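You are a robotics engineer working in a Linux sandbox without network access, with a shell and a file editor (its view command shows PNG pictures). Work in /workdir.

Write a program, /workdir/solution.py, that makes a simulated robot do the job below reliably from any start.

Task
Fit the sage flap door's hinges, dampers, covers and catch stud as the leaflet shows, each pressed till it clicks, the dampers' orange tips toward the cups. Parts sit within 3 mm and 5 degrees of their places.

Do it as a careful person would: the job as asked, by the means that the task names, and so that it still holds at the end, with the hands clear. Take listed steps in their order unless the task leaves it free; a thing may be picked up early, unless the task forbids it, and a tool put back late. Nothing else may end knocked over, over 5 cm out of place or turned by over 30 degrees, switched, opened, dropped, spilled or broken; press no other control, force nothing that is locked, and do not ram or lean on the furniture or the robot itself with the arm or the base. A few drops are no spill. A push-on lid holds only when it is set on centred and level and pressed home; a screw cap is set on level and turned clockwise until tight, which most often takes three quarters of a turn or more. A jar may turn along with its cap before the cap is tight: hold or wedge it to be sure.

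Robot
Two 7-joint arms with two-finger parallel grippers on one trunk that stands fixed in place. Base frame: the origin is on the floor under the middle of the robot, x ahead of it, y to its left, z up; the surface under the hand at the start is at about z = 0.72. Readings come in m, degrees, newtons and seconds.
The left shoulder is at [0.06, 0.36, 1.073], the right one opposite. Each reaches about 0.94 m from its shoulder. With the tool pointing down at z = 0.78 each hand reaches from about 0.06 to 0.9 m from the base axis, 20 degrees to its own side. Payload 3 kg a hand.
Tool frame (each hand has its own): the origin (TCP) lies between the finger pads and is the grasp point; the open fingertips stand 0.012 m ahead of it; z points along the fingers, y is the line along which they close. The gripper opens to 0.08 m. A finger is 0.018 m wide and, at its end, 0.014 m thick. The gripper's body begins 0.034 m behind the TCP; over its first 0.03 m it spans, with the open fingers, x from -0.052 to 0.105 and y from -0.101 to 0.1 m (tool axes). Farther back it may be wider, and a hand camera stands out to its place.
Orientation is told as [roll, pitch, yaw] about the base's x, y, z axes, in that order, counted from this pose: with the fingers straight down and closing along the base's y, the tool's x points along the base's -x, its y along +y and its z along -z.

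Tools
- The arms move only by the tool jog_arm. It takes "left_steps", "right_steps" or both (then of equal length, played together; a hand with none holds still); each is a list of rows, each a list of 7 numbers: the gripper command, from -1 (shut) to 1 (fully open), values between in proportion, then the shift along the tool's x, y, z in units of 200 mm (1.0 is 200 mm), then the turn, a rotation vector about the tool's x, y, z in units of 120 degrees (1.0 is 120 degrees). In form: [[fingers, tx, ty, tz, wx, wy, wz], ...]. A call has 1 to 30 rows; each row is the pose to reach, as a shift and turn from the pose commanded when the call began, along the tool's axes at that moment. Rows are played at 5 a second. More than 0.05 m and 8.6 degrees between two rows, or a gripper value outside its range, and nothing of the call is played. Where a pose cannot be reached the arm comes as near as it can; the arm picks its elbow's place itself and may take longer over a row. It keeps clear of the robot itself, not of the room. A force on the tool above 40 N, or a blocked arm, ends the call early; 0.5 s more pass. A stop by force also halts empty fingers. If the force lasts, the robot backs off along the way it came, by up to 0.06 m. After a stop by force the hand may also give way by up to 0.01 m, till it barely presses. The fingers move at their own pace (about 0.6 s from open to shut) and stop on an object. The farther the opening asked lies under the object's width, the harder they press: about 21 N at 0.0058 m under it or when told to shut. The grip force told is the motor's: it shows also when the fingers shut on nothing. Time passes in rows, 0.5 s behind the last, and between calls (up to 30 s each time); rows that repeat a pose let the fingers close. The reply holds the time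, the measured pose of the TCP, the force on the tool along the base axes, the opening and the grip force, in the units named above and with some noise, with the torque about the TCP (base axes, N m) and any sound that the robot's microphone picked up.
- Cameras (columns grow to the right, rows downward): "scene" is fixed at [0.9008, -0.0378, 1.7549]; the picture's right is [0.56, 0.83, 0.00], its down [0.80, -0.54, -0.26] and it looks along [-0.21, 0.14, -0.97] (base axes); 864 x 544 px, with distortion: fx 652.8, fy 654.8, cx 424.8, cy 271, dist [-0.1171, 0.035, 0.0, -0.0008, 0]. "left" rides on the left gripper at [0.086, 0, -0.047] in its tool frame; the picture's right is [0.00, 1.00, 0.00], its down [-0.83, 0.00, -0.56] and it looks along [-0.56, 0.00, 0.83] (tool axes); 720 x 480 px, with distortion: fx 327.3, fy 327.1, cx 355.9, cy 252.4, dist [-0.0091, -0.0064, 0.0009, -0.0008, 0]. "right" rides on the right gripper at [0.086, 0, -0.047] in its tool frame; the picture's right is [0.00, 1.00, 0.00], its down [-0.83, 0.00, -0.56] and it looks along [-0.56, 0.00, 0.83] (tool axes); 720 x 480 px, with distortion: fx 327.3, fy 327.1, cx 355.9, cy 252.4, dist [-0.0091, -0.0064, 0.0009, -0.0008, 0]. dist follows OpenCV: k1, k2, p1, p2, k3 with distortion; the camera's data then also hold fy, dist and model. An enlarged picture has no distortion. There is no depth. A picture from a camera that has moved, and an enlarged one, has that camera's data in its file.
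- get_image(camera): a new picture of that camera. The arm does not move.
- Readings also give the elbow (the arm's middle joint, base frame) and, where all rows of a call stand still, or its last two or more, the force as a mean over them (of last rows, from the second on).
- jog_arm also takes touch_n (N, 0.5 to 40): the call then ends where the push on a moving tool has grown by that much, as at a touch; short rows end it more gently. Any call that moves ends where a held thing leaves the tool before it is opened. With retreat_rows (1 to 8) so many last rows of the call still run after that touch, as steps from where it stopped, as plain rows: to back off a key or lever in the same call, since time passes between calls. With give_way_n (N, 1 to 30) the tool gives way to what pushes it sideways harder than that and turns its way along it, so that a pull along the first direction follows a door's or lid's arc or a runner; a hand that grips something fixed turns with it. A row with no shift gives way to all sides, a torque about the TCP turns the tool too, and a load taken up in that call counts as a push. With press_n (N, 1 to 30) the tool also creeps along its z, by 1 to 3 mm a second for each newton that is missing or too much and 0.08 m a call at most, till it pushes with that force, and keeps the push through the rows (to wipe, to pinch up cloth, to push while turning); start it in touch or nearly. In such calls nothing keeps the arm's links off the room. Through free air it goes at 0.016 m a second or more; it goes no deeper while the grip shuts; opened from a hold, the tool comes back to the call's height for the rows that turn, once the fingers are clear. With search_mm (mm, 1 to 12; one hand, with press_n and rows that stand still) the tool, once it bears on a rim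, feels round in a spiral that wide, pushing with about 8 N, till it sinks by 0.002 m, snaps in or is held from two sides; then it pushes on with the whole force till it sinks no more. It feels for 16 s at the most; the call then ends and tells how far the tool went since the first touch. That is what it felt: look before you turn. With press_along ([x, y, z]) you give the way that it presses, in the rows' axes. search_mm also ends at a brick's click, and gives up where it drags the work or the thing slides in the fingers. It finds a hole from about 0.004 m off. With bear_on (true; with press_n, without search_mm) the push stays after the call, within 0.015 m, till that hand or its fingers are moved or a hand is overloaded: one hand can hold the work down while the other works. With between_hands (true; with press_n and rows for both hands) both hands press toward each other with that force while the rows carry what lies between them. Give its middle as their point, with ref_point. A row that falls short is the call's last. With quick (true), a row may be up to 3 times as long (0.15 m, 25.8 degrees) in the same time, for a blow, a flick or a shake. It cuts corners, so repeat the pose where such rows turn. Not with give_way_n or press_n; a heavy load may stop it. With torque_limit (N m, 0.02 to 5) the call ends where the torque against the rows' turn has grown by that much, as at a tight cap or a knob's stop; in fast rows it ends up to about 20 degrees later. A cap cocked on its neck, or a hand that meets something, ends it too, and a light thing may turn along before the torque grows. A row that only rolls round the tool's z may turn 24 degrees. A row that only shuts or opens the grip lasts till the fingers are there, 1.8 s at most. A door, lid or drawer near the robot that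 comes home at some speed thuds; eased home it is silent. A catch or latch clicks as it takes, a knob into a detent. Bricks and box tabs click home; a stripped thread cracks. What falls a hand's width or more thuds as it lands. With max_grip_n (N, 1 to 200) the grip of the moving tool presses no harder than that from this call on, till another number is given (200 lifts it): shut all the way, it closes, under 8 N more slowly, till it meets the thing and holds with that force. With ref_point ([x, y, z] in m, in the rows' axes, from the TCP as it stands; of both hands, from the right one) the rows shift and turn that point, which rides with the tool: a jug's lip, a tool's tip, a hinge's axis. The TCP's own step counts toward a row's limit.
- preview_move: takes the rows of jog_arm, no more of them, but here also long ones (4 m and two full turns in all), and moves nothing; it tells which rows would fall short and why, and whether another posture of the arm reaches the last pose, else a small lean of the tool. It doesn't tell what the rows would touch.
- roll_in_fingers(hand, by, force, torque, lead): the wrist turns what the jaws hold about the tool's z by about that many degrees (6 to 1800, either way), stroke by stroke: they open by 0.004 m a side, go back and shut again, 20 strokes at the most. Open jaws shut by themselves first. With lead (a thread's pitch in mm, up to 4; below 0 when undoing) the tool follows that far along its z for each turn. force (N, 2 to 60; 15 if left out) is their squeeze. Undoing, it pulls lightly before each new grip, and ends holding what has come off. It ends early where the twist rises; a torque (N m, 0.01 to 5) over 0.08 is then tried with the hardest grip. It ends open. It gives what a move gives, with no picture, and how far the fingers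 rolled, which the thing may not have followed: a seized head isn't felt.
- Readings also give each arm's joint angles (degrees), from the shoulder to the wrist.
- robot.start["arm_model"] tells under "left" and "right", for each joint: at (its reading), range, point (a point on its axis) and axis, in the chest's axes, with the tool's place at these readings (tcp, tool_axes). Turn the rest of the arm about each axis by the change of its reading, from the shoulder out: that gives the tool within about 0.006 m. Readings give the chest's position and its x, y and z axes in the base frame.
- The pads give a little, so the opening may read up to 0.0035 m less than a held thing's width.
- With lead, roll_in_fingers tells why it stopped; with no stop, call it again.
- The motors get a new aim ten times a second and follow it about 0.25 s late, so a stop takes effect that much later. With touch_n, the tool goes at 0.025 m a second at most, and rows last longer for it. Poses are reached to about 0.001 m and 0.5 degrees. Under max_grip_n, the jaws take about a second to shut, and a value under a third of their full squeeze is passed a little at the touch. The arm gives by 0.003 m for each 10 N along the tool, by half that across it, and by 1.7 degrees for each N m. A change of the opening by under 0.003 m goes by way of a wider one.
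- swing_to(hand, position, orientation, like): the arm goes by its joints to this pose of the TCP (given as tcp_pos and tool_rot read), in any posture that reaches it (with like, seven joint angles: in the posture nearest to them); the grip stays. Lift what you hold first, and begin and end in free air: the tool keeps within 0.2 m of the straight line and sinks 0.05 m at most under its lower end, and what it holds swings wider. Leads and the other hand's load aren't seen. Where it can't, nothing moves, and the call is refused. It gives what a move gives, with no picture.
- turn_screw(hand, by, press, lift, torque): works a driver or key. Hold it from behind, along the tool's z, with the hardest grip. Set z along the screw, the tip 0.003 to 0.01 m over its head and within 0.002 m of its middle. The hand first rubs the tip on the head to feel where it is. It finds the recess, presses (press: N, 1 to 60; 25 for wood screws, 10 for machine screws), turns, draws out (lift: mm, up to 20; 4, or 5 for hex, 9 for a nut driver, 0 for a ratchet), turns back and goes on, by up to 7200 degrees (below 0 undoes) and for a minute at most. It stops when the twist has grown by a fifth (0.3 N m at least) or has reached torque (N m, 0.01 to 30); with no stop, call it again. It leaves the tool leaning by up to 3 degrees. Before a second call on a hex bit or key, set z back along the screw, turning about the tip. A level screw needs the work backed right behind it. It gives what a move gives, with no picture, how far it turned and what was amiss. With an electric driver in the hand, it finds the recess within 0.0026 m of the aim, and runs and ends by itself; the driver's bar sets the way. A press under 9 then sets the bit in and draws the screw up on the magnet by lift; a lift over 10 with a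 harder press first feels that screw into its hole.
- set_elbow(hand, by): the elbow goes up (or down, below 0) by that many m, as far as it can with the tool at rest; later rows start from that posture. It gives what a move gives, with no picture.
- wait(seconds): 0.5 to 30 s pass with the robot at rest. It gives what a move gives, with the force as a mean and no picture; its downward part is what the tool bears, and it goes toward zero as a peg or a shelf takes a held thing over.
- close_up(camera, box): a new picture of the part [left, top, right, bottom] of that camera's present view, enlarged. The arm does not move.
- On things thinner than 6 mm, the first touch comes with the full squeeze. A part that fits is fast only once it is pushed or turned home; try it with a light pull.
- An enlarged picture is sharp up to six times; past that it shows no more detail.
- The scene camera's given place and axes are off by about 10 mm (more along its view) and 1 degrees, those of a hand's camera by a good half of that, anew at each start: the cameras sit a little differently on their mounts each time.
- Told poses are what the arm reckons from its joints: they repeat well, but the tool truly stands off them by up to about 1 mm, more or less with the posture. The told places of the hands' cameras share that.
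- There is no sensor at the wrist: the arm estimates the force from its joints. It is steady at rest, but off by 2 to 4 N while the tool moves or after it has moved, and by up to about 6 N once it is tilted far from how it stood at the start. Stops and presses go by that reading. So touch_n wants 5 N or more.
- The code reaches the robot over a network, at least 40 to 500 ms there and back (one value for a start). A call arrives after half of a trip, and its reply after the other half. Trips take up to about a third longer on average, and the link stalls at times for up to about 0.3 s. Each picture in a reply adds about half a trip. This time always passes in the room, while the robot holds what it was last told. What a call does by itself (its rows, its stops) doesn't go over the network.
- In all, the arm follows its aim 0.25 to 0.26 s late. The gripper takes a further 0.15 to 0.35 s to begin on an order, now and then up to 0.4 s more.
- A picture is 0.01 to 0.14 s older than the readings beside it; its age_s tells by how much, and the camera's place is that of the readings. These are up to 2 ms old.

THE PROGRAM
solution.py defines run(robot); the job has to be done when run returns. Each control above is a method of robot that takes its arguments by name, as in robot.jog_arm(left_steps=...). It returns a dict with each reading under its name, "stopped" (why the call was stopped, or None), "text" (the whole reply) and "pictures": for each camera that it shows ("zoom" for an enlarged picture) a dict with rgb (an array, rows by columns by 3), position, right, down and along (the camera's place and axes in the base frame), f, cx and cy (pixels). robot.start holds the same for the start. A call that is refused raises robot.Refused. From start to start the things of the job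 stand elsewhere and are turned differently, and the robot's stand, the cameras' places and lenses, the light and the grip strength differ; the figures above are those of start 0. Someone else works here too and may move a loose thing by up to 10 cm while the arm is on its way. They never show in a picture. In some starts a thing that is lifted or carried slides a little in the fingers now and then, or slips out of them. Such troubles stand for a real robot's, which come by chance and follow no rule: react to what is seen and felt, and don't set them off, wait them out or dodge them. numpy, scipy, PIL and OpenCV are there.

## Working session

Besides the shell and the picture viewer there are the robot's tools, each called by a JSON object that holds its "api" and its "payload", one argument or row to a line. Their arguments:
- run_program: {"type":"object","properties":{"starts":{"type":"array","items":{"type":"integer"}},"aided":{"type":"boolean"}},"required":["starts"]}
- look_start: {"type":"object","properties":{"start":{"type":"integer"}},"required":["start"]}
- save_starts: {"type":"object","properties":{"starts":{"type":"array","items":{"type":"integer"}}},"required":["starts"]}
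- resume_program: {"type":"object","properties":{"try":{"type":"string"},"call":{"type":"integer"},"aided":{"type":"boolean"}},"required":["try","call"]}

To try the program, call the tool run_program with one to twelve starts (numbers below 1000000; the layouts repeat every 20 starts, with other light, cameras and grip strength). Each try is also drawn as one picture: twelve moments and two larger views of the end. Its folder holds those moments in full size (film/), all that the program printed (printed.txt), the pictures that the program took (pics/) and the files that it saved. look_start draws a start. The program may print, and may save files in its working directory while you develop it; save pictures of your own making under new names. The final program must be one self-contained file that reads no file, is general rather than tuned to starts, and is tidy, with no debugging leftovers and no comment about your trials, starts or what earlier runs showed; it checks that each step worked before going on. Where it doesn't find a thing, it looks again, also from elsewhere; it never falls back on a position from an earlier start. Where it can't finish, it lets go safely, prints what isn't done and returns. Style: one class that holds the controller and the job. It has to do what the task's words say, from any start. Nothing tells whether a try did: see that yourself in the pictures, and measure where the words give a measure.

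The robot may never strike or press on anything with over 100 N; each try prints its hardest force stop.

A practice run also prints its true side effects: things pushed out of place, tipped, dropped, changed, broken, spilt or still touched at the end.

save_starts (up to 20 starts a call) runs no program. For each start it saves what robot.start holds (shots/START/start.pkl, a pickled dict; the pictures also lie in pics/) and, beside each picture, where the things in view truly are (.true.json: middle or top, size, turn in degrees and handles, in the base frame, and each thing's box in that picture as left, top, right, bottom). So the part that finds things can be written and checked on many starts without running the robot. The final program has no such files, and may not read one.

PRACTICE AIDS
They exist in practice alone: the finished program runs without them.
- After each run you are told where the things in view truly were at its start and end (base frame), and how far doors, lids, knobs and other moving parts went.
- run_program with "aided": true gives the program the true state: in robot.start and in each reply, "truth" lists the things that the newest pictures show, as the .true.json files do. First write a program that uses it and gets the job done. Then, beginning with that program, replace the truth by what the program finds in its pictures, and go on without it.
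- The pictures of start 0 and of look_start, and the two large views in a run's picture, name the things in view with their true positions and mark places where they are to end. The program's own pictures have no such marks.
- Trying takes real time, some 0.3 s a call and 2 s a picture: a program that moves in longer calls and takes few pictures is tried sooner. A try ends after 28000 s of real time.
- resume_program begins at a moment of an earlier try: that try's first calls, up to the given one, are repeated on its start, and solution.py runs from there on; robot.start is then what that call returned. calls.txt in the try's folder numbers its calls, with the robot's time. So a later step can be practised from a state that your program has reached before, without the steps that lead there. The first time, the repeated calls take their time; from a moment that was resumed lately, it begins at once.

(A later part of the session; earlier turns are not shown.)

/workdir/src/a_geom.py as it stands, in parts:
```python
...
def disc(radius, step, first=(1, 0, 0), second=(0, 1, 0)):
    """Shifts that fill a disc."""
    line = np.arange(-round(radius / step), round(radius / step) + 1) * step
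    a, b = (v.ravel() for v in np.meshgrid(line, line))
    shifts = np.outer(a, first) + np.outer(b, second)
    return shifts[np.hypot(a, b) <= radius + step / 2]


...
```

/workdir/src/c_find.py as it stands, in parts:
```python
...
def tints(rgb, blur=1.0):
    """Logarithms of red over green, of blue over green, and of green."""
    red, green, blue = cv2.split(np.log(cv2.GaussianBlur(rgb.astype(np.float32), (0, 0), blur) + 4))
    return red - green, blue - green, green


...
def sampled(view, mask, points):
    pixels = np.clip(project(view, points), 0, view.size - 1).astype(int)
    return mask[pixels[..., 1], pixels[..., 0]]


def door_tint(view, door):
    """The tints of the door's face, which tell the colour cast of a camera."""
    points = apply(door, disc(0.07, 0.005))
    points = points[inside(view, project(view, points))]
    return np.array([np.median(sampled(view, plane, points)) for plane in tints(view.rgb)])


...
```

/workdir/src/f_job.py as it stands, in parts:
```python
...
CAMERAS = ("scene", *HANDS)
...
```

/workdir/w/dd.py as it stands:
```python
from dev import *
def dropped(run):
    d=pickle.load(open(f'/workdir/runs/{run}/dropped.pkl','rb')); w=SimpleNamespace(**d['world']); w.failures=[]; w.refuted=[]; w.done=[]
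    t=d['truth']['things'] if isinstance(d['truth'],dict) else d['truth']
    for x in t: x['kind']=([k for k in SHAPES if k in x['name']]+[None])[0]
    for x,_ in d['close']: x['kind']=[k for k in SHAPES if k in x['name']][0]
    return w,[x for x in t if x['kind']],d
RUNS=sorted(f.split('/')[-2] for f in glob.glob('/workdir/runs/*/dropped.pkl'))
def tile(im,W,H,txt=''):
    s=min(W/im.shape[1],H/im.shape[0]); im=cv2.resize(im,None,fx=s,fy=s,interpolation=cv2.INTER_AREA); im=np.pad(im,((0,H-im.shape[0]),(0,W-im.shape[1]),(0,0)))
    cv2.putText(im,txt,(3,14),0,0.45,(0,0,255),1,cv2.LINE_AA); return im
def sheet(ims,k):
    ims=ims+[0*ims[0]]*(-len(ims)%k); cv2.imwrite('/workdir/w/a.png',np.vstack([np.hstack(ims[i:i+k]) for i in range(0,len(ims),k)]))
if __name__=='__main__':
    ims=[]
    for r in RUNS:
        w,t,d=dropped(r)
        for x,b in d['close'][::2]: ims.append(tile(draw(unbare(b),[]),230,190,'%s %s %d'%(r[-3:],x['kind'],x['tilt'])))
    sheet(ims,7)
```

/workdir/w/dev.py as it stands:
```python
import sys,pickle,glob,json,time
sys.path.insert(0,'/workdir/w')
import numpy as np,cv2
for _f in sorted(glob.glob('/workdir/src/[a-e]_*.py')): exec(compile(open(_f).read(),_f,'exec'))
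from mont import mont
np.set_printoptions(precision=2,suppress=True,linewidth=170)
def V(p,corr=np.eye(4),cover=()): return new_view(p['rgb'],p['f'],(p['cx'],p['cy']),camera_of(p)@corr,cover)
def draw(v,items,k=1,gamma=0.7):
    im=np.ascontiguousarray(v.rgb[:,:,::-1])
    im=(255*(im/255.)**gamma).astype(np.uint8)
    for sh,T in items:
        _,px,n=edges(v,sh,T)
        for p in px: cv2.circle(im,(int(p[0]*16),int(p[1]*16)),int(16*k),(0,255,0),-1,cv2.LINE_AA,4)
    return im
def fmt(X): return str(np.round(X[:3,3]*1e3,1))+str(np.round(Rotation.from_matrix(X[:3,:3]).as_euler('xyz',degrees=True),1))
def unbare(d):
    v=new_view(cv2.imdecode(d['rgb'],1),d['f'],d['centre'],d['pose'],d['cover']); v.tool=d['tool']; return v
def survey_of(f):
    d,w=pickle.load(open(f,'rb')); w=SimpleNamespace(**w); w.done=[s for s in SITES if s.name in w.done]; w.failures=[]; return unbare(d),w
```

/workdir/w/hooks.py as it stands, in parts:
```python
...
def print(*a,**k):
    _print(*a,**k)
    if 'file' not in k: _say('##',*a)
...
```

```bash
cd /workdir; cat w/lg.sh; grep -v "parked\|play" runs/024_start141/log.txt | cut -c1-150 | sed -n 12,110p
```

```text
#!/bin/bash
# lg.sh dir from_time to_time
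awk -v a=$2 -v b=$3 '{ if ($1+0>0 || $1=="0.0") t=$1+0; if (t>=a && t<=b) print }' /workdir/runs/$1/log.txt | grep -v "sight_load\|sight_door\|let_go\|line_up ->\| take [a-z]*\[\|^ *[0-9.]* line_up\|press_home \[" | sed 's/stopped in row.*hand): the force on the tool changed.*/TOUCH/; s/  */ /g' | cut -c1-${4:-190}
  65.1    fit o008_door 0.79 [514.3 -113.9 739.7 | -0.1 -0.3 -91.3]
  70.3    fit o009_door 0.80 [509.0 -112.1 737.8 | 0.3 0.2 -91.3]
  75.1    fit o010_door 0.81 [506.2 -116.7 737.5 | -0.1 0.4 -91.1]
  75.1    calibrate_hand -> [510.0 -116.0 740.7 | -0.0 0.0 -90.7]
  75.1   corr scene[-2.8 9.7 -4.2 | -0.1 0.1 0.8] left[-0.4 1.8 -1.7 | -0.5 -0.3 0.4] right[-1.4 -3.0 -4.3 | -0.2 0.6 -0.3] door [509.9 -116.0 740.8 |
  75.1 survey
  89.2    fit o011_site 0.82 [509.9 -115.9 740.4 | 0.0 0.0 -90.6]
  89.2    fit o012_leaflet 0.80 [632.3 -39.1 720.0 | 0.1 -0.1 -88.2]
  89.2    fit o013_rack 0.41 [454.0 154.9 738.0 | -0.0 -0.0 -90.0]
  89.2    seen hinge[510.0 155.1 738.1 | 1.2 1.5 -89.1] 0.53
  89.2 study hinge[510.0 155.1 738.1 | 1.2 1.5 -89.1]
 119.3    fit o015_hinge 0.62 [509.9 155.3 738.5 | 0.1 -0.2 -89.9]
 119.3    study -> True
 119.3    seen hinge[380.1 155.0 738.3 | -1.7 0.4 -89.4] 0.53
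 119.3 study hinge[380.1 155.0 738.3 | -1.7 0.4 -89.4]
 131.9    fit o017_hinge 0.64 [380.2 155.3 738.5 | -0.2 -0.2 -89.9]
 131.9    study -> True
 131.9    seen damper[299.6 33.4 729.7 | 0.8 -0.6 85.1] 0.65
 131.9 study damper[299.6 33.4 729.7 | 0.8 -0.6 85.1]
 149.1    fit o019_damper 0.66 [299.9 33.5 728.3 | 0.5 2.2 84.4]
 149.1    study -> True
 149.1    seen cover[331.3 -317.6 731.7 | -1.2 0.2 119.2] 0.57
 149.1 study cover[331.3 -317.6 731.7 | -1.2 0.2 119.2]
 149.1    study -> False
 149.1    seen cover[373.1 69.4 731.7 | -0.1 -0.8 -147.6] 0.51
 149.1 study cover[373.1 69.4 731.7 | -0.1 -0.8 -147.6]
 158.9    fit o021_cover 0.67 [373.1 69.3 731.9 | 1.3 4.4 -147.6]
 158.9    study -> True
 158.9    seen damper[294.3 -149.9 729.7 | -0.2 0.5 -7.3] 0.51
 158.9 study damper[294.3 -149.9 729.7 | -0.2 0.5 -7.3]
 158.9    study -> False
 158.9    seen stud[250.5 64.6 729.9 | -0.1 0.6 0.0] 0.47
 158.9 study stud[250.5 64.6 729.9 | -0.1 0.6 0.0]
 174.8    fit o023_stud 0.67 [250.0 64.3 728.3 | -1.6 0.6 1.9]
 174.8    study -> True
 174.8    parts o024_survey 33s door [509.9 -115.8 740.8 | 0.0 0.0 -90.6] clutter 7 loose 5
 185.4    seen cover[331.3 -317.6 731.8 | 1.1 -0.4 -60.5] 0.40
 185.4 study cover[331.3 -317.6 731.8 | 1.1 -0.4 -60.5]
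 185.4    study -> False
 185.4    seen damper[294.3 -149.9 729.7 | -0.3 0.7 -7.5] 0.35
 185.4 study damper[294.3 -149.9 729.7 | -0.3 0.7 -7.5]
 185.4    study -> False
 185.4    seen cover[785.2 -467.8 731.7 | -0.8 -0.4 179.9] 0.31
 185.4 study cover[785.2 -467.8 731.7 | -0.8 -0.4 179.9]
 216.0    fit o026_cover 0.46 [772.8 -477.4 735.6 | 95.1 1.3 -90.0]
 216.0    fit o028_cover 0.46 [794.7 -473.3 742.6 | 1.5 -8.5 -0.2]
 216.0    study -> True
 216.0    seen damper[530.0 -650.1 733.2 | -179.2 -89.1 180.0] 0.24
 216.0 study damper[530.0 -650.1 733.2 | -179.2 -89.1 180.0]
 237.9    fit o030_damper 0.44 [516.3 -663.8 730.5 | -59.6 87.5 -59.5]
 237.9    fit o032_damper 0.44 [516.3 -662.9 730.4 | 67.6 87.4 68.5]
 237.9    study -> False
 237.9    seen damper[635.4 -656.9 733.3 | -71.4 88.7 17.7] 0.23
 237.9 study damper[635.4 -656.9 733.3 | -71.4 88.7 17.7]
 264.2    fit o034_damper 0.28 [634.3 -659.5 738.6 | -5.4 71.8 86.3]
 264.2    fit o036_damper 0.30 [637.1 -646.4 735.0 | 68.5 0.4 -26.3]
 264.2    study -> False
 264.2    seen damper[634.3 -635.0 737.0 | 51.1 1.1 -0.8] 0.11
 264.2 study damper[634.3 -635.0 737.0 | 51.1 1.1 -0.8]
 288.6    fit o038_damper 0.27 [639.1 -652.7 731.1 | 5.6 13.8 -88.6]
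 288.6    fit o040_damper 0.31 [634.8 -651.0 743.5 | 95.8 -20.7 -91.3]
 288.6    study -> False
 288.6    parts o041_survey 75s door [509.9 -115.8 740.8 | 0.0 0.0 -90.6] clutter 6 loose 6
 320.1    seen damper[294.7 -149.3 729.6 | -0.5 0.5 172.6] 0.47
 320.1 study damper[294.7 -149.3 729.6 | -0.5 0.5 172.6]
 320.1    study -> False
 320.1    seen damper[294.8 -149.2 729.8 | 0.2 -0.5 -7.3] 0.27
 320.1 study damper[294.8 -149.2 729.8 | 0.2 -0.5 -7.3]
 320.1    study -> False
 320.1    seen damper[292.7 -148.9 735.6 | -178.9 -0.2 84.2] 0.20
 320.1 study damper[292.7 -148.9 735.6 | -178.9 -0.2 84.2]
 320.1    study -> False
 320.1    parts o042_survey 14s door [509.9 -115.8 740.8 | 0.0 0.0 -90.6] clutter 6 loose 6
 355.0    seen damper[529.9 -662.5 734.7 | -88.2 0.1 84.7] 0.33
 355.0 study damper[529.9 -662.5 734.7 | -88.2 0.1 84.7]
 384.1    fit o044_damper 0.43 [516.2 -664.0 730.8 | -57.3 88.3 -57.0]
 384.1    fit o046_damper 0.43 [516.2 -664.0 730.8 | -57.3 88.3 -57.0]
 384.1    study -> False
 384.1    seen damper[573.3 -640.4 733.2 | 1.1 88.9 1.0] 0.31
 384.1 study damper[573.3 -640.4 733.2 | 1.1 88.9 1.0]
 409.1    fit o048_damper 0.32 [581.4 -652.6 724.8 | -118.7 -81.5 -57.9]
 409.1    fit o050_damper 0.36 [576.9 -650.8 727.1 | 36.6 52.5 39.6]
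 409.1    study -> False
 409.1    seen damper[334.7 -317.5 737.1 | 51.6 -0.9 -60.7] 0.26
 409.1 study damper[334.7 -317.5 737.1 | 51.6 -0.9 -60.7]
 409.1    study -> False
 409.1    seen damper[294.8 -151.0 729.5 | -1.2 -0.6 -6.6] 0.20
 409.1 study damper[294.8 -151.0 729.5 | -1.2 -0.6 -6.6]
 409.1    study -> False
 409.1    parts o051_survey 43s door [509.9 -115.8 740.8 | 0.0 0.0 -90.6] clutter 6 loose 6
 409.1 approach damper[299.9 33.5 728.3 | 0.5 2.2 84.4] 
 442.9 sight_part left damper[299.9 33.5 728.3 | 0.5 2.2 84.4]
 442.9    fit o052_damper 0.75 [299.1 32.8 728.4 | 0.1 0.3 85.5]
 442.9    fit o053_damper 0.75 [299.0 32.8 728.3 | 0.1 0.2 85.3]
 442.9    approach -> left cost -0.3 grasp [0.0 0.0 10.0 | 0.0 0.0 90.0] open 36
 442.9 take damper[299.1 32.8 728.4 | 0.1 0.3 85.5] left cost -0.3 grasp [0.0 0.0 10.0 | 0.0 0.0 90.0] open 36
 456.4 approach cover[373.1 69.3 731.9 | 1.3 4.4 -147.6] 
 462.3 sight_part left cover[373.1 69.3 731.9 | 1.3 4.4 -147.6]
 462.3    fit o054_cover 0.75 [373.4 69.8 732.0 | -0.2 4.4 -147.8]
```

```bash
cd /workdir; tail -12 runs/024_start141/log.txt | cut -c1-260 | head -3; grep -n "fell short\| J \|parked" runs/024_start141/log.txt | tail -8 | cut -c1-330;  grep -v "fit o\|parked" runs/024_start141/log.txt | grep -B12 -m1 "##.*stand_back" | cut -c1-300; echo; w/lg.sh 024_start149 835 900 330
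```

```text
    ~~~~~~~~~~~^^^^^^^^^^^^^^^^^^^^^^^^^^^^^
  File "solution.py", line 1541, in travel
    self.follow(hand, swing(hand, self.tool(hand), ends[1], 0.04))
155: 556.4      parked right [-23, -29, -37, 146, -20, 60, -1] [-0.047, -0.3679, 1.3812]
180: 682.9      parked right [-23, -29, -37, 145, -19, 60, -2] [-0.0468, -0.3679, 1.3812]
188: 715.4      parked left [-23, -29, -37, 145, -20, 60, -1] [-0.0472, 0.3681, 1.381]
209: 825.0      parked right [-23, -29, -37, 145, -20, 60, -1] [-0.0468, -0.3689, 1.381]
219: 858.1      play left 14 {} left [ -62.4 -384.   -44.4] 33.2deg z 959.0 F [0.8, 0.0, -0.7] w 0.0498 J [13.4, 15.8, 30.7, 115.3, 163.7, -32.6, -145.9]
220: 859.3      play left 16 {} left [ -42.7 -258.5  -28. ] 22.7deg z 966.5 F [0.5, 1.1, -0.8] w 0.0498 J [0.5, 12.5, 38.5, 119.5, 163.9, -32.8, -147.0]
236:    require(near(self.tool(hand), leg[-1], 0.008, 1.5), "a move fell short")
240:RuntimeError: a move fell short
 802.4    study -> False
 802.4    parts o094_survey 60s door [509.9 -115.8 740.8 | 0.0 0.0 -90.6] clutter 7 loose 6
 802.4 approach stud[250.0 64.3 728.3 | -1.6 0.6 0.0] 
 837.0 sight_part left stud[250.0 64.3 728.3 | -1.6 0.6 0.0]
 837.0    approach -> left cost -0.3 grasp [0.0 0.0 14.5 | 0.0 0.0 180.0] open 30
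 837.0 take stud[249.3 63.5 728.4 | -1.2 0.6 -0.0] left cost -0.3 grasp [0.0 0.0 14.5 | 0.0 0.0 180.0] open 30
 841.5      play left 9 {'touch_n': 8} left [0.  0.1 0.3] 0.1deg z 743.2 F [-0.4, 1.9, -1.0] w 0.0296
 843.1      play left 3 {} left [-0.1 -0.1  0.1] 0.0deg z 743.3 F [-0.23, 1.87, -0.98] w 0.0167
 845.8      play left 3 {} left [0.4 0.  0.3] 0.0deg z 796.3 F [1.7, 1.0, -2.4] w 0.0167
 854.6 survey
 858.1      play left 14 {} left [ -62.4 -384.   -44.4] 33.2deg z 959.0 F [0.8, 0.0, -0.7] w 0.0498 J [13.4, 15.8, 30.7, 115.3, 163.7, -32.6, -145.9]
 859.3      play left 16 {} left [ -42.7 -258.5  -28. ] 22.7deg z 966.5 F [0.5, 1.1, -0.8] w 0.0498 J [0.5, 12.5, 38.5, 119.5, 163.9, -32.8, -147.0]
 859.3 ##     self.stand_back(camera)

 848.6 fit o096_cover 0.50 [570.3 -716.6 734.2 | -19.5 89.4 160.2]
 848.6 fit o098_cover 0.57 [581.1 -720.4 726.6 | -30.3 -88.8 -149.3]
 848.6 study -> True
 848.6 parts o099_survey 18s door [536.8 -163.7 740.8 | 0.0 0.0 -99.3] clutter 8 loose 7
 848.6 ## dropped d179 d1 s92 c135 c88
 848.6 ## 849 try d179
 848.6 set_aside damper[531.9 -70.8 755.2 | -179.7 -0.3 -156.3]
 848.6 approach damper[531.9 -70.8 755.2 | -179.7 -0.3 -156.3] 
 870.8 sight_part right damper[531.9 -70.8 755.2 | -179.7 -0.3 -156.3]
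 870.8 fit o100_damper 0.60 [531.8 -71.3 755.6 | -179.8 -0.1 -156.4]
 870.8 fit o101_damper 0.60 [531.8 -71.3 755.6 | -179.8 -0.1 -156.4]
 870.8 approach -> right cost 0.4 grasp [0.0 -0.0 1.0 | -180.0 0.0 90.0] open 36
 875.3 play right 9 {'touch_n': 8} left [-0. 0.3 0.1] 0.1deg z 754.7 F [-1.2, 1.8, -0.6] w 0.0367
 876.9 play right 3 {} left [0. 0. 0.] 0.0deg z 754.7 F [-1.48, 0.88, -0.12] w 0.0241
 878.3 hand_over
 891.3 fit o102_damper 0.65 [471.3 0.6 999.4 | -89.4 -0.1 -0.3]
 891.3 fit o103_damper 0.65 [471.3 0.9 998.9 | -89.6 -0.1 -0.3]
 891.3 held [0.3 0.4 -0.7 | 0.9 -0.1 89.9]
```

```bash
cd /workdir; w/lg.sh 024_start149 892 935 330; grep "seen\|study ->\|fit o0[89]\|parts o" runs/024_start149/log.txt | sed -n '/^ 6[0-9][0-9]/,$p' | cut -c1-120 | head -70; grep -n "parked\| J " runs/024_start141/log.txt | cut -c1-200 | head -30
```

```text
 901.7 play left 3 {} left [0. 0.1 0.1] 0.1deg z 1005.4 F [1.16, -0.52, 4.22] w 0.0382
 901.7 back_off right
 914.2 parked right [-23, -29, -37, 145, -20, 60, -2] [-0.0471, -0.3681, 1.381]
 914.2 hand_over -> left cost 2.7 grasp [0.0 -6.0 13.0 | 0.0 0.0 0.0] open 51
 914.2 put_down [522.9 -100.6 749.5 | 0.0 0.0 -99.3]
 919.6 play left 10 {} left [1. 3.5 0.9] 2.6deg z 950.9 F [0.7, 0.1, 0.5] w 0.0382
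 920.4 play left 1 {} left [1.8 3.7 0.8] 2.6deg z 950.8 F [0.8, -0.2, 0.3] w 0.0382 J [163.8, -72.9, -92.1, 99.0, -72.7, 84.0, -15.6]
 920.4 ## ! a move fell short
 920.4 recover
 920.4 put_down [522.9 -100.6 749.5 | 0.0 0.0 -99.3]
 921.2 play left 2 {} left [2.6 5. 0.7] 2.6deg z 950.7 F [0.6, -0.4, 0.6] w 0.0382 J [163.6, -72.9, -92.1, 99.0, -72.7, 84.0, -15.7]
 922.0 play left 1 {} left [2.4 4.8 0.6] 2.6deg z 950.6 F [0.8, -0.3, 0.7] w 0.0382 J [163.6, -72.8, -92.1, 99.0, -72.7, 84.0, -15.7]
 928.2 play left 28 {'touch_n': 6} left [ 0.3 -0.1 0.1] 0.5deg z 840.7 F [0.8, -1.0, 1.1] w 0.0382
 931.6 survey
 600.2    seen cover[536.3 32.7 731.8 | 0.2 -5.4 80.8] 0.20
 621.0    study -> False
 621.0    seen cover[435.9 -155.4 733.2 | -1.3 89.5 179.0] 0.20
 657.6    study -> False
 657.6    seen cover[353.8 -421.9 731.5 | 0.4 2.2 72.6] 0.19
 657.6    study -> False
 657.6    seen cover[625.6 17.9 731.8 | -0.2 5.5 -99.1] 0.17
 699.4    fit o080_cover 0.36 [626.6 31.3 732.2 | 1.2 18.4 -89.3]
 699.4    study -> False
 699.4    parts o081_survey 50s door [536.8 -163.7 740.8 | 0.0 0.0 -99.3] clutter 8 loose 6
 717.9    seen cover[440.2 -125.0 733.1 | -2.1 84.3 168.8] 0.24
 746.6    fit o083_cover 0.35 [439.6 -113.8 733.9 | -74.9 74.1 108.1]
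 746.6    fit o085_cover 0.40 [426.8 -134.7 756.1 | -170.2 -76.0 170.0]
 746.6    study -> False
 746.6    seen cover[445.4 -147.1 737.5 | 94.0 0.7 68.3] 0.16
 774.0    fit o087_cover 0.48 [447.5 -144.7 722.5 | 0.7 -6.4 0.2]
 774.0    fit o089_cover 0.41 [439.5 -136.7 740.6 | 9.6 -58.5 159.8]
 774.0    study -> False
 774.0    seen cover[440.7 -115.2 733.2 | -171.5 90.0 8.6] 0.14
 799.1    fit o091_cover 0.41 [447.4 -108.6 722.8 | 180.0 -5.8 -0.0]
 799.1    fit o093_cover 0.40 [442.2 -105.8 735.0 | -27.0 -25.8 -0.2]
 799.1    study -> False
 799.1    parts o094_survey 56s door [536.8 -163.7 740.8 | 0.0 0.0 -99.3] clutter 8 loose 6
 826.8    seen cover[580.2 -715.0 725.3 | -179.7 -0.1 -0.4] 0.37
 848.6    fit o096_cover 0.50 [570.3 -716.6 734.2 | -19.5 89.4 160.2]
 848.6    fit o098_cover 0.57 [581.1 -720.4 726.6 | -30.3 -88.8 -149.3]
 848.6    study -> True
 848.6    parts o099_survey 18s door [536.8 -163.7 740.8 | 0.0 0.0 -99.3] clutter 8 loose 7
 943.1    seen hinge[429.8 105.0 738.1 | -0.1 -1.8 -90.3] 0.47
 943.1    seen hinge[566.7 161.7 732.5 | -1.9 0.5 -171.7] 0.46
 943.1    seen damper[528.1 -21.3 749.8 | -0.5 0.1 -156.5] 0.49
 943.1    seen damper[452.6 -210.9 749.5 | -0.4 -1.9 -129.3] 0.47
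 978.2    study -> True
 978.2    seen cover[579.7 -720.4 726.5 | -36.5 -87.4 -142.6] 0.44
 978.2    seen stud[418.6 -164.2 730.0 | 91.6 0.0 142.6] 0.44
 978.2    seen cover[590.1 -290.2 745.8 | 160.1 42.2 108.6] 0.41
 978.2    parts o107_survey 24s door [536.8 -163.7 740.8 | 0.0 0.0 -99.3] clutter 8 loose 7
1066.8    seen hinge[429.8 105.0 738.1 | -0.3 -1.8 -90.2] 0.47
1066.8    seen hinge[566.7 161.7 732.5 | -2.0 0.4 -171.7] 0.46
1066.8    seen damper[472.9 -228.6 749.5 | -0.0 -1.6 -97.4] 0.56
1099.7    study -> True
1099.7    seen damper[528.1 -21.3 749.8 | -0.5 0.0 -156.7] 0.48
1099.7    seen stud[418.7 -164.2 730.0 | 91.3 0.0 143.0] 0.44
1099.7    seen cover[579.7 -720.4 726.5 | -39.6 -87.6 -139.3] 0.44
1099.7    seen cover[590.1 -290.2 745.8 | 159.6 42.4 108.4] 0.41
1099.7    parts o117_survey 21s door [536.8 -163.7 740.8 | 0.0 0.0 -99.3] clutter 8 loose 7
1126.6    study -> True
1138.8    seen hinge[429.8 105.0 738.4 | -0.4 -1.9 -90.2] 0.47
1138.8    seen hinge[566.7 161.7 732.5 | -2.0 0.5 -171.7] 0.46
1138.8    seen damper[472.9 -228.6 749.5 | 0.0 -1.4 -97.3] 0.56
1138.8    seen damper[528.1 -21.3 749.8 | -0.4 0.1 -156.5] 0.51
1138.8    seen stud[410.5 -164.4 727.4 | 57.5 -0.7 151.8] 0.49
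1138.8    seen cover[579.6 -720.4 726.5 | -37.7 -87.4 -141.6] 0.44
1138.8    seen cover[586.5 -289.9 751.7 | -0.4 -3.1 120.9] 0.43
1138.8    parts o123_survey 17s door [536.8 -163.7 740.8 | 0.0 0.0 -99.3] clutter 8 loose 7
1138.8    seen hinge[429.8 105.0 738.1 | -0.2 -1.7 -90.2] 0.47
1138.8    seen hinge[566.7 161.7 732.5 | -2.0 0.6 -171.7] 0.46
1138.8    seen damper[472.9 -228.6 749.5 | 0.1 -1.5 -97.3] 0.56
1138.8    seen stud[410.7 -164.4 728.0 | 56.7 -0.4 153.8] 0.49
1138.8    seen damper[528.1 -21.3 749.8 | -0.5 0.0 -156.6] 0.49
1138.8    seen cover[579.7 -720.5 726.5 | -33.2 -87.5 -146.1] 0.44
1138.8    seen cover[590.2 -290.3 745.8 | 159.7 42.7 108.3] 0.41
1138.8    parts o125_survey 19s door [536.8 -163.7 740.8 | 0.0 0.0 -99.3] clutter 8 loose 7
1138.8    seen hinge[429.8 105.0 738.1 | -0.2 -1.8 -90.2] 0.47
1138.8    seen hinge[566.7 161.7 732.6 | -2.0 0.7 -171.7] 0.46
1138.8    seen damper[472.9 -228.6 749.5 | 0.0 -1.5 -97.3] 0.55
1138.8    seen damper[528.1 -21.4 749.5 | 0.2 0.1 -156.8] 0.50
1138.8    seen stud[410.6 -164.4 727.4 | 57.6 -0.7 151.8] 0.49
1138.8    seen cover[586.5 -289.9 751.7 | 0.5 3.2 -59.1] 0.44
1138.8    seen cover[579.7 -720.4 726.5 | -40.9 -87.8 -138.2] 0.44
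2:  12.5      parked left [-24, -29, -36, 146, -19, 60, -1] [-0.045, 0.366, 1.382]
3:  12.5      parked right [-24, -29, -36, 146, -20, 60, -1] [-0.046, -0.3659, 1.382]
11:  52.3      parked left [-23, -29, -37, 145, -20, 60, -1] [-0.0469, 0.3681, 1.382]
12:  52.3      parked right [-24, -29, -36, 146, -20, 60, -1] [-0.046, -0.3659, 1.382]
22:  89.2      parked left [-23, -29, -37, 145, -20, 60, -1] [-0.0461, 0.3681, 1.3818]
23:  89.2      parked right [-23, -29, -37, 145, -20, 60, -2] [-0.0472, -0.3678, 1.382]
54: 185.4      parked left [-24, -28, -36, 145, -19, 60, -2] [-0.0441, 0.3671, 1.3829]
55: 185.4      parked right [-23, -29, -37, 145, -20, 60, -2] [-0.047, -0.3681, 1.382]
83: 310.5      parked right [-23, -29, -37, 145, -20, 60, -1] [-0.0479, -0.3679, 1.3811]
94: 345.2      parked left [-23, -29, -37, 145, -20, 60, -1] [-0.047, 0.368, 1.3821]
113: 430.6      parked right [-25, -28, -35, 145, -19, 60, -2] [-0.0419, -0.3659, 1.3829]
135: 488.9      parked left [-23, -29, -37, 146, -20, 60, -2] [-0.047, 0.368, 1.3808]
136: 488.9      parked right [-25, -28, -35, 145, -19, 60, -2] [-0.042, -0.365, 1.3832]
154: 556.4      parked left [-23, -29, -37, 146, -20, 60, -2] [-0.048, 0.3669, 1.381]
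155: 556.4      parked right [-23, -29, -37, 146, -20, 60, -1] [-0.047, -0.3679, 1.3812]
180: 682.9      parked right [-23, -29, -37, 145, -19, 60, -2] [-0.0468, -0.3679, 1.3812]
188: 715.4      parked left [-23, -29, -37, 145, -20, 60, -1] [-0.0472, 0.3681, 1.381]
209: 825.0      parked right [-23, -29, -37, 145, -20, 60, -1] [-0.0468, -0.3689, 1.381]
219: 858.1      play left 14 {} left [ -62.4 -384.   -44.4] 33.2deg z 959.0 F [0.8, 0.0, -0.7] w 0.0498 J [13.4, 15.8, 30.7, 115.3, 163.7, -32.6, -145.9]
220: 859.3      play left 16 {} left [ -42.7 -258.5  -28. ] 22.7deg z 966.5 F [0.5, 1.1, -0.8] w 0.0498 J [0.5, 12.5, 38.5, 119.5, 163.9, -32.8, -147.0]
```

```bash
cd /workdir; cat w/show.py | head -20; python3 w/show.py 024_start149 97 98 86 87 99; ls runs/024_start149 | grep -i cover | head -50 | tr '\n' ' '
```

```text
import sys,cv2,glob,numpy as np
d=sys.argv[1]; ims=[]; k=min(3,len(sys.argv)-2); W=1500//max(k,2); H=int(W*.75)
for n in sys.argv[2:]:
    f=glob.glob('/workdir/runs/%s/o%03d_*.jpg'%(d,int(n)))[0]; im=cv2.imread(f); s=min(W/im.shape[1],H/im.shape[0]); im=cv2.resize(im,None,fx=s,fy=s,interpolation=cv2.INTER_AREA); cv2.putText(im,n,(4,18),0,0.6,(0,0,255),2); ims.append(im)
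H=max(i.shape[0] for i in ims); ims=[np.pad(i,((0,H-i.shape[0]),(0,W-i.shape[1]),(0,0))) for i in ims]; ims+=[0*ims[0]]*(-len(ims)%k)
cv2.imwrite('/workdir/w/a.png',np.vstack([np.hstack(ims[i:i+k]) for i in range(0,len(ims),k)]))
o020_cover.jpg o020_cover.pkl o021_cover.jpg o021_cover.pkl o026_cover.jpg o026_cover.pkl o027_cover.jpg o027_cover.pkl o028_cover.jpg o028_cover.pkl o029_cover.jpg o029_cover.pkl o031_cover.jpg o031_cover.pkl o032_cover.jpg o032_cover.pkl o033_cover.jpg o033_cover.pkl o034_cover.jpg o034_cover.pkl o038_cover.jpg o038_cover.pkl o039_cover.jpg o039_cover.pkl o049_cover.jpg o049_cover.pkl o050_cover.jpg o050_cover.pkl o051_cover.jpg o051_cover.pkl o052_cover.jpg o052_cover.pkl o054_cover.jpg o054_cover.pkl o055_cover.jpg o055_cover.pkl o056_cover.jpg o056_cover.pkl o057_cover.jpg o057_cover.pkl o058_cover.jpg o058_cover.pkl o059_cover.jpg o059_cover.pkl o060_cover.jpg o060_cover.pkl o061_cover.jpg o061_cover.pkl o069_cover.jpg o069_cover.pkl 
```

View /workdir/w/a.png

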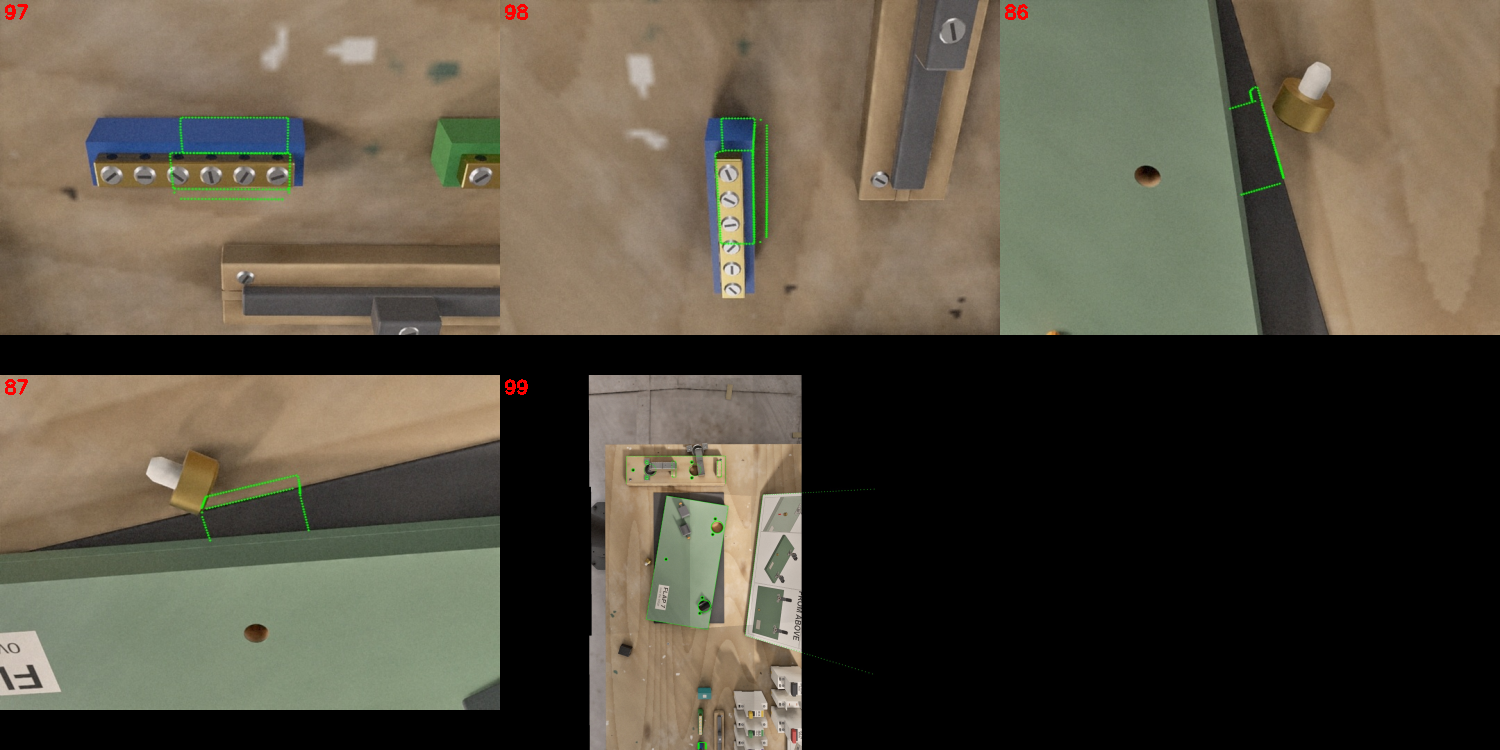

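```bash
cd /workdir/w; export OMP_NUM_THREADS=1 OPENBLAS_NUM_THREADS=1; cat > t14.py <<'E'
from dd import *
for r in RUNS:
    w,t,d=dropped(r)
    for cam in CAMERAS if 0 else ('scene','left','right'):
        v=unbare(d['plans'][cam]); tint=door_tint(v,w.door); pl=tints(v.rgb); wood=tint+[0.40,-0.08,-0.07]
        woody=(v.rgb[...,0]>0)&(abs(pl[0]-wood[0])<.08)&(abs(pl[1]-wood[1])<.1); red,blue,light=(p-np.median(p[woody]) for p in pl)
        o=[]
        for x in t:
            if x['kind']=='stud': continue
            P=np.array(x['centre'])+disc(0.006,0.001); q=sampled(v,blue-red,P); o.append('%s%.2f'%(x['kind'][0],np.percentile(q,90)))
        bl=(blue-red>1.0)&(v.rgb[...,0]>0)
        print(r[-3:],cam,*o,'| >1:',bl.sum(), np.round(np.percentile((blue-red)[bl],[25,50,75]),2) if bl.any() else '')
v,w=survey_of('/workdir/runs/024_start149/o099_survey.pkl'); tint=door_tint(v,w.door); pl=tints(v.rgb); wood=tint+[0.40,-0.08,-0.07]
woody=(v.rgb[...,0]>0)&(abs(pl[0]-wood[0])<.08)&(abs(pl[1]-wood[1])<.1); red,blue,light=(p-np.median(p[woody]) for p in pl)
print(np.round(sampled(v,blue-red,np.array([[x,-0.72,0.73] for x in np.arange(.56,.60,.002)])),2))
E
python3 t14.py
```

```text
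121 scene h0.48 d0.52 c0.43 h0.39 d0.52 c0.46 | >1: 2212 [1.24 1.44 1.6 ]
121 left h0.40 d0.52 c0.48 h0.39 d0.51 c0.47 | >1: 767 [1.57 1.61 1.65]
121 right h0.42 d0.53 c0.46 h0.42 d0.52 c0.47 | >1: 2589 [1.2  1.41 1.61]
124 scene h0.35 d0.50 c0.44 h0.33 d0.51 c0.42 | >1: 2568 [1.27 1.38 1.43]
124 left h0.33 d0.49 c0.44 h0.36 d0.50 c0.43 | >1: 0 
124 right h0.44 d0.49 c0.44 h0.36 d0.50 c0.42 | >1: 0 
129 scene h0.42 d0.51 c0.45 h0.45 d0.50 c0.40 | >1: 2374 [1.29 1.36 1.47]
129 left h0.44 d0.49 c0.45 h0.33 d0.51 c0.47 | >1: 0 
129 right h0.38 d0.49 c0.41 h0.43 d0.48 c0.38 | >1: 2905 [1.23 1.48 1.59]
131 scene h0.38 d0.53 c0.47 h0.46 d0.53 c0.48 | >1: 2847 [1.36 1.47 1.5 ]
131 left h0.44 d0.54 c0.49 h0.44 d0.53 c0.49 | >1: 0 
131 right h0.37 d0.53 c0.47 h0.40 d0.52 c0.47 | >1: 0 
134 scene h0.41 d0.52 c0.47 h0.43 d0.53 c0.45 | >1: 1881 [1.41 1.47 1.52]
134 left h0.42 d0.48 c0.46 h0.42 d0.51 c0.46 | >1: 48 [1.27 1.45 1.53]
134 right h0.43 d0.49 c0.44 h0.46 d0.50 c0.44 | >1: 0 
137 scene h0.43 d0.56 c0.48 h0.41 d0.54 c0.46 | >1: 2415 [1.26 1.47 1.59]
137 left h0.40 d0.54 c0.42 h0.45 d0.44 c0.45 | >1: 185 [1.47 1.66 1.69]
137 right h0.41 d0.55 c0.45 h0.51 d0.52 c0.52 | >1: 2881 [1.24 1.36 1.65]
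[ 0.11  0.06  0.02  0.    0.55  1.13  0.71 -0.48 -0.6  -0.14  1.13  0.98  0.13  0.01 -0.    0.04  0.02  0.01  0.03  0.01]
```

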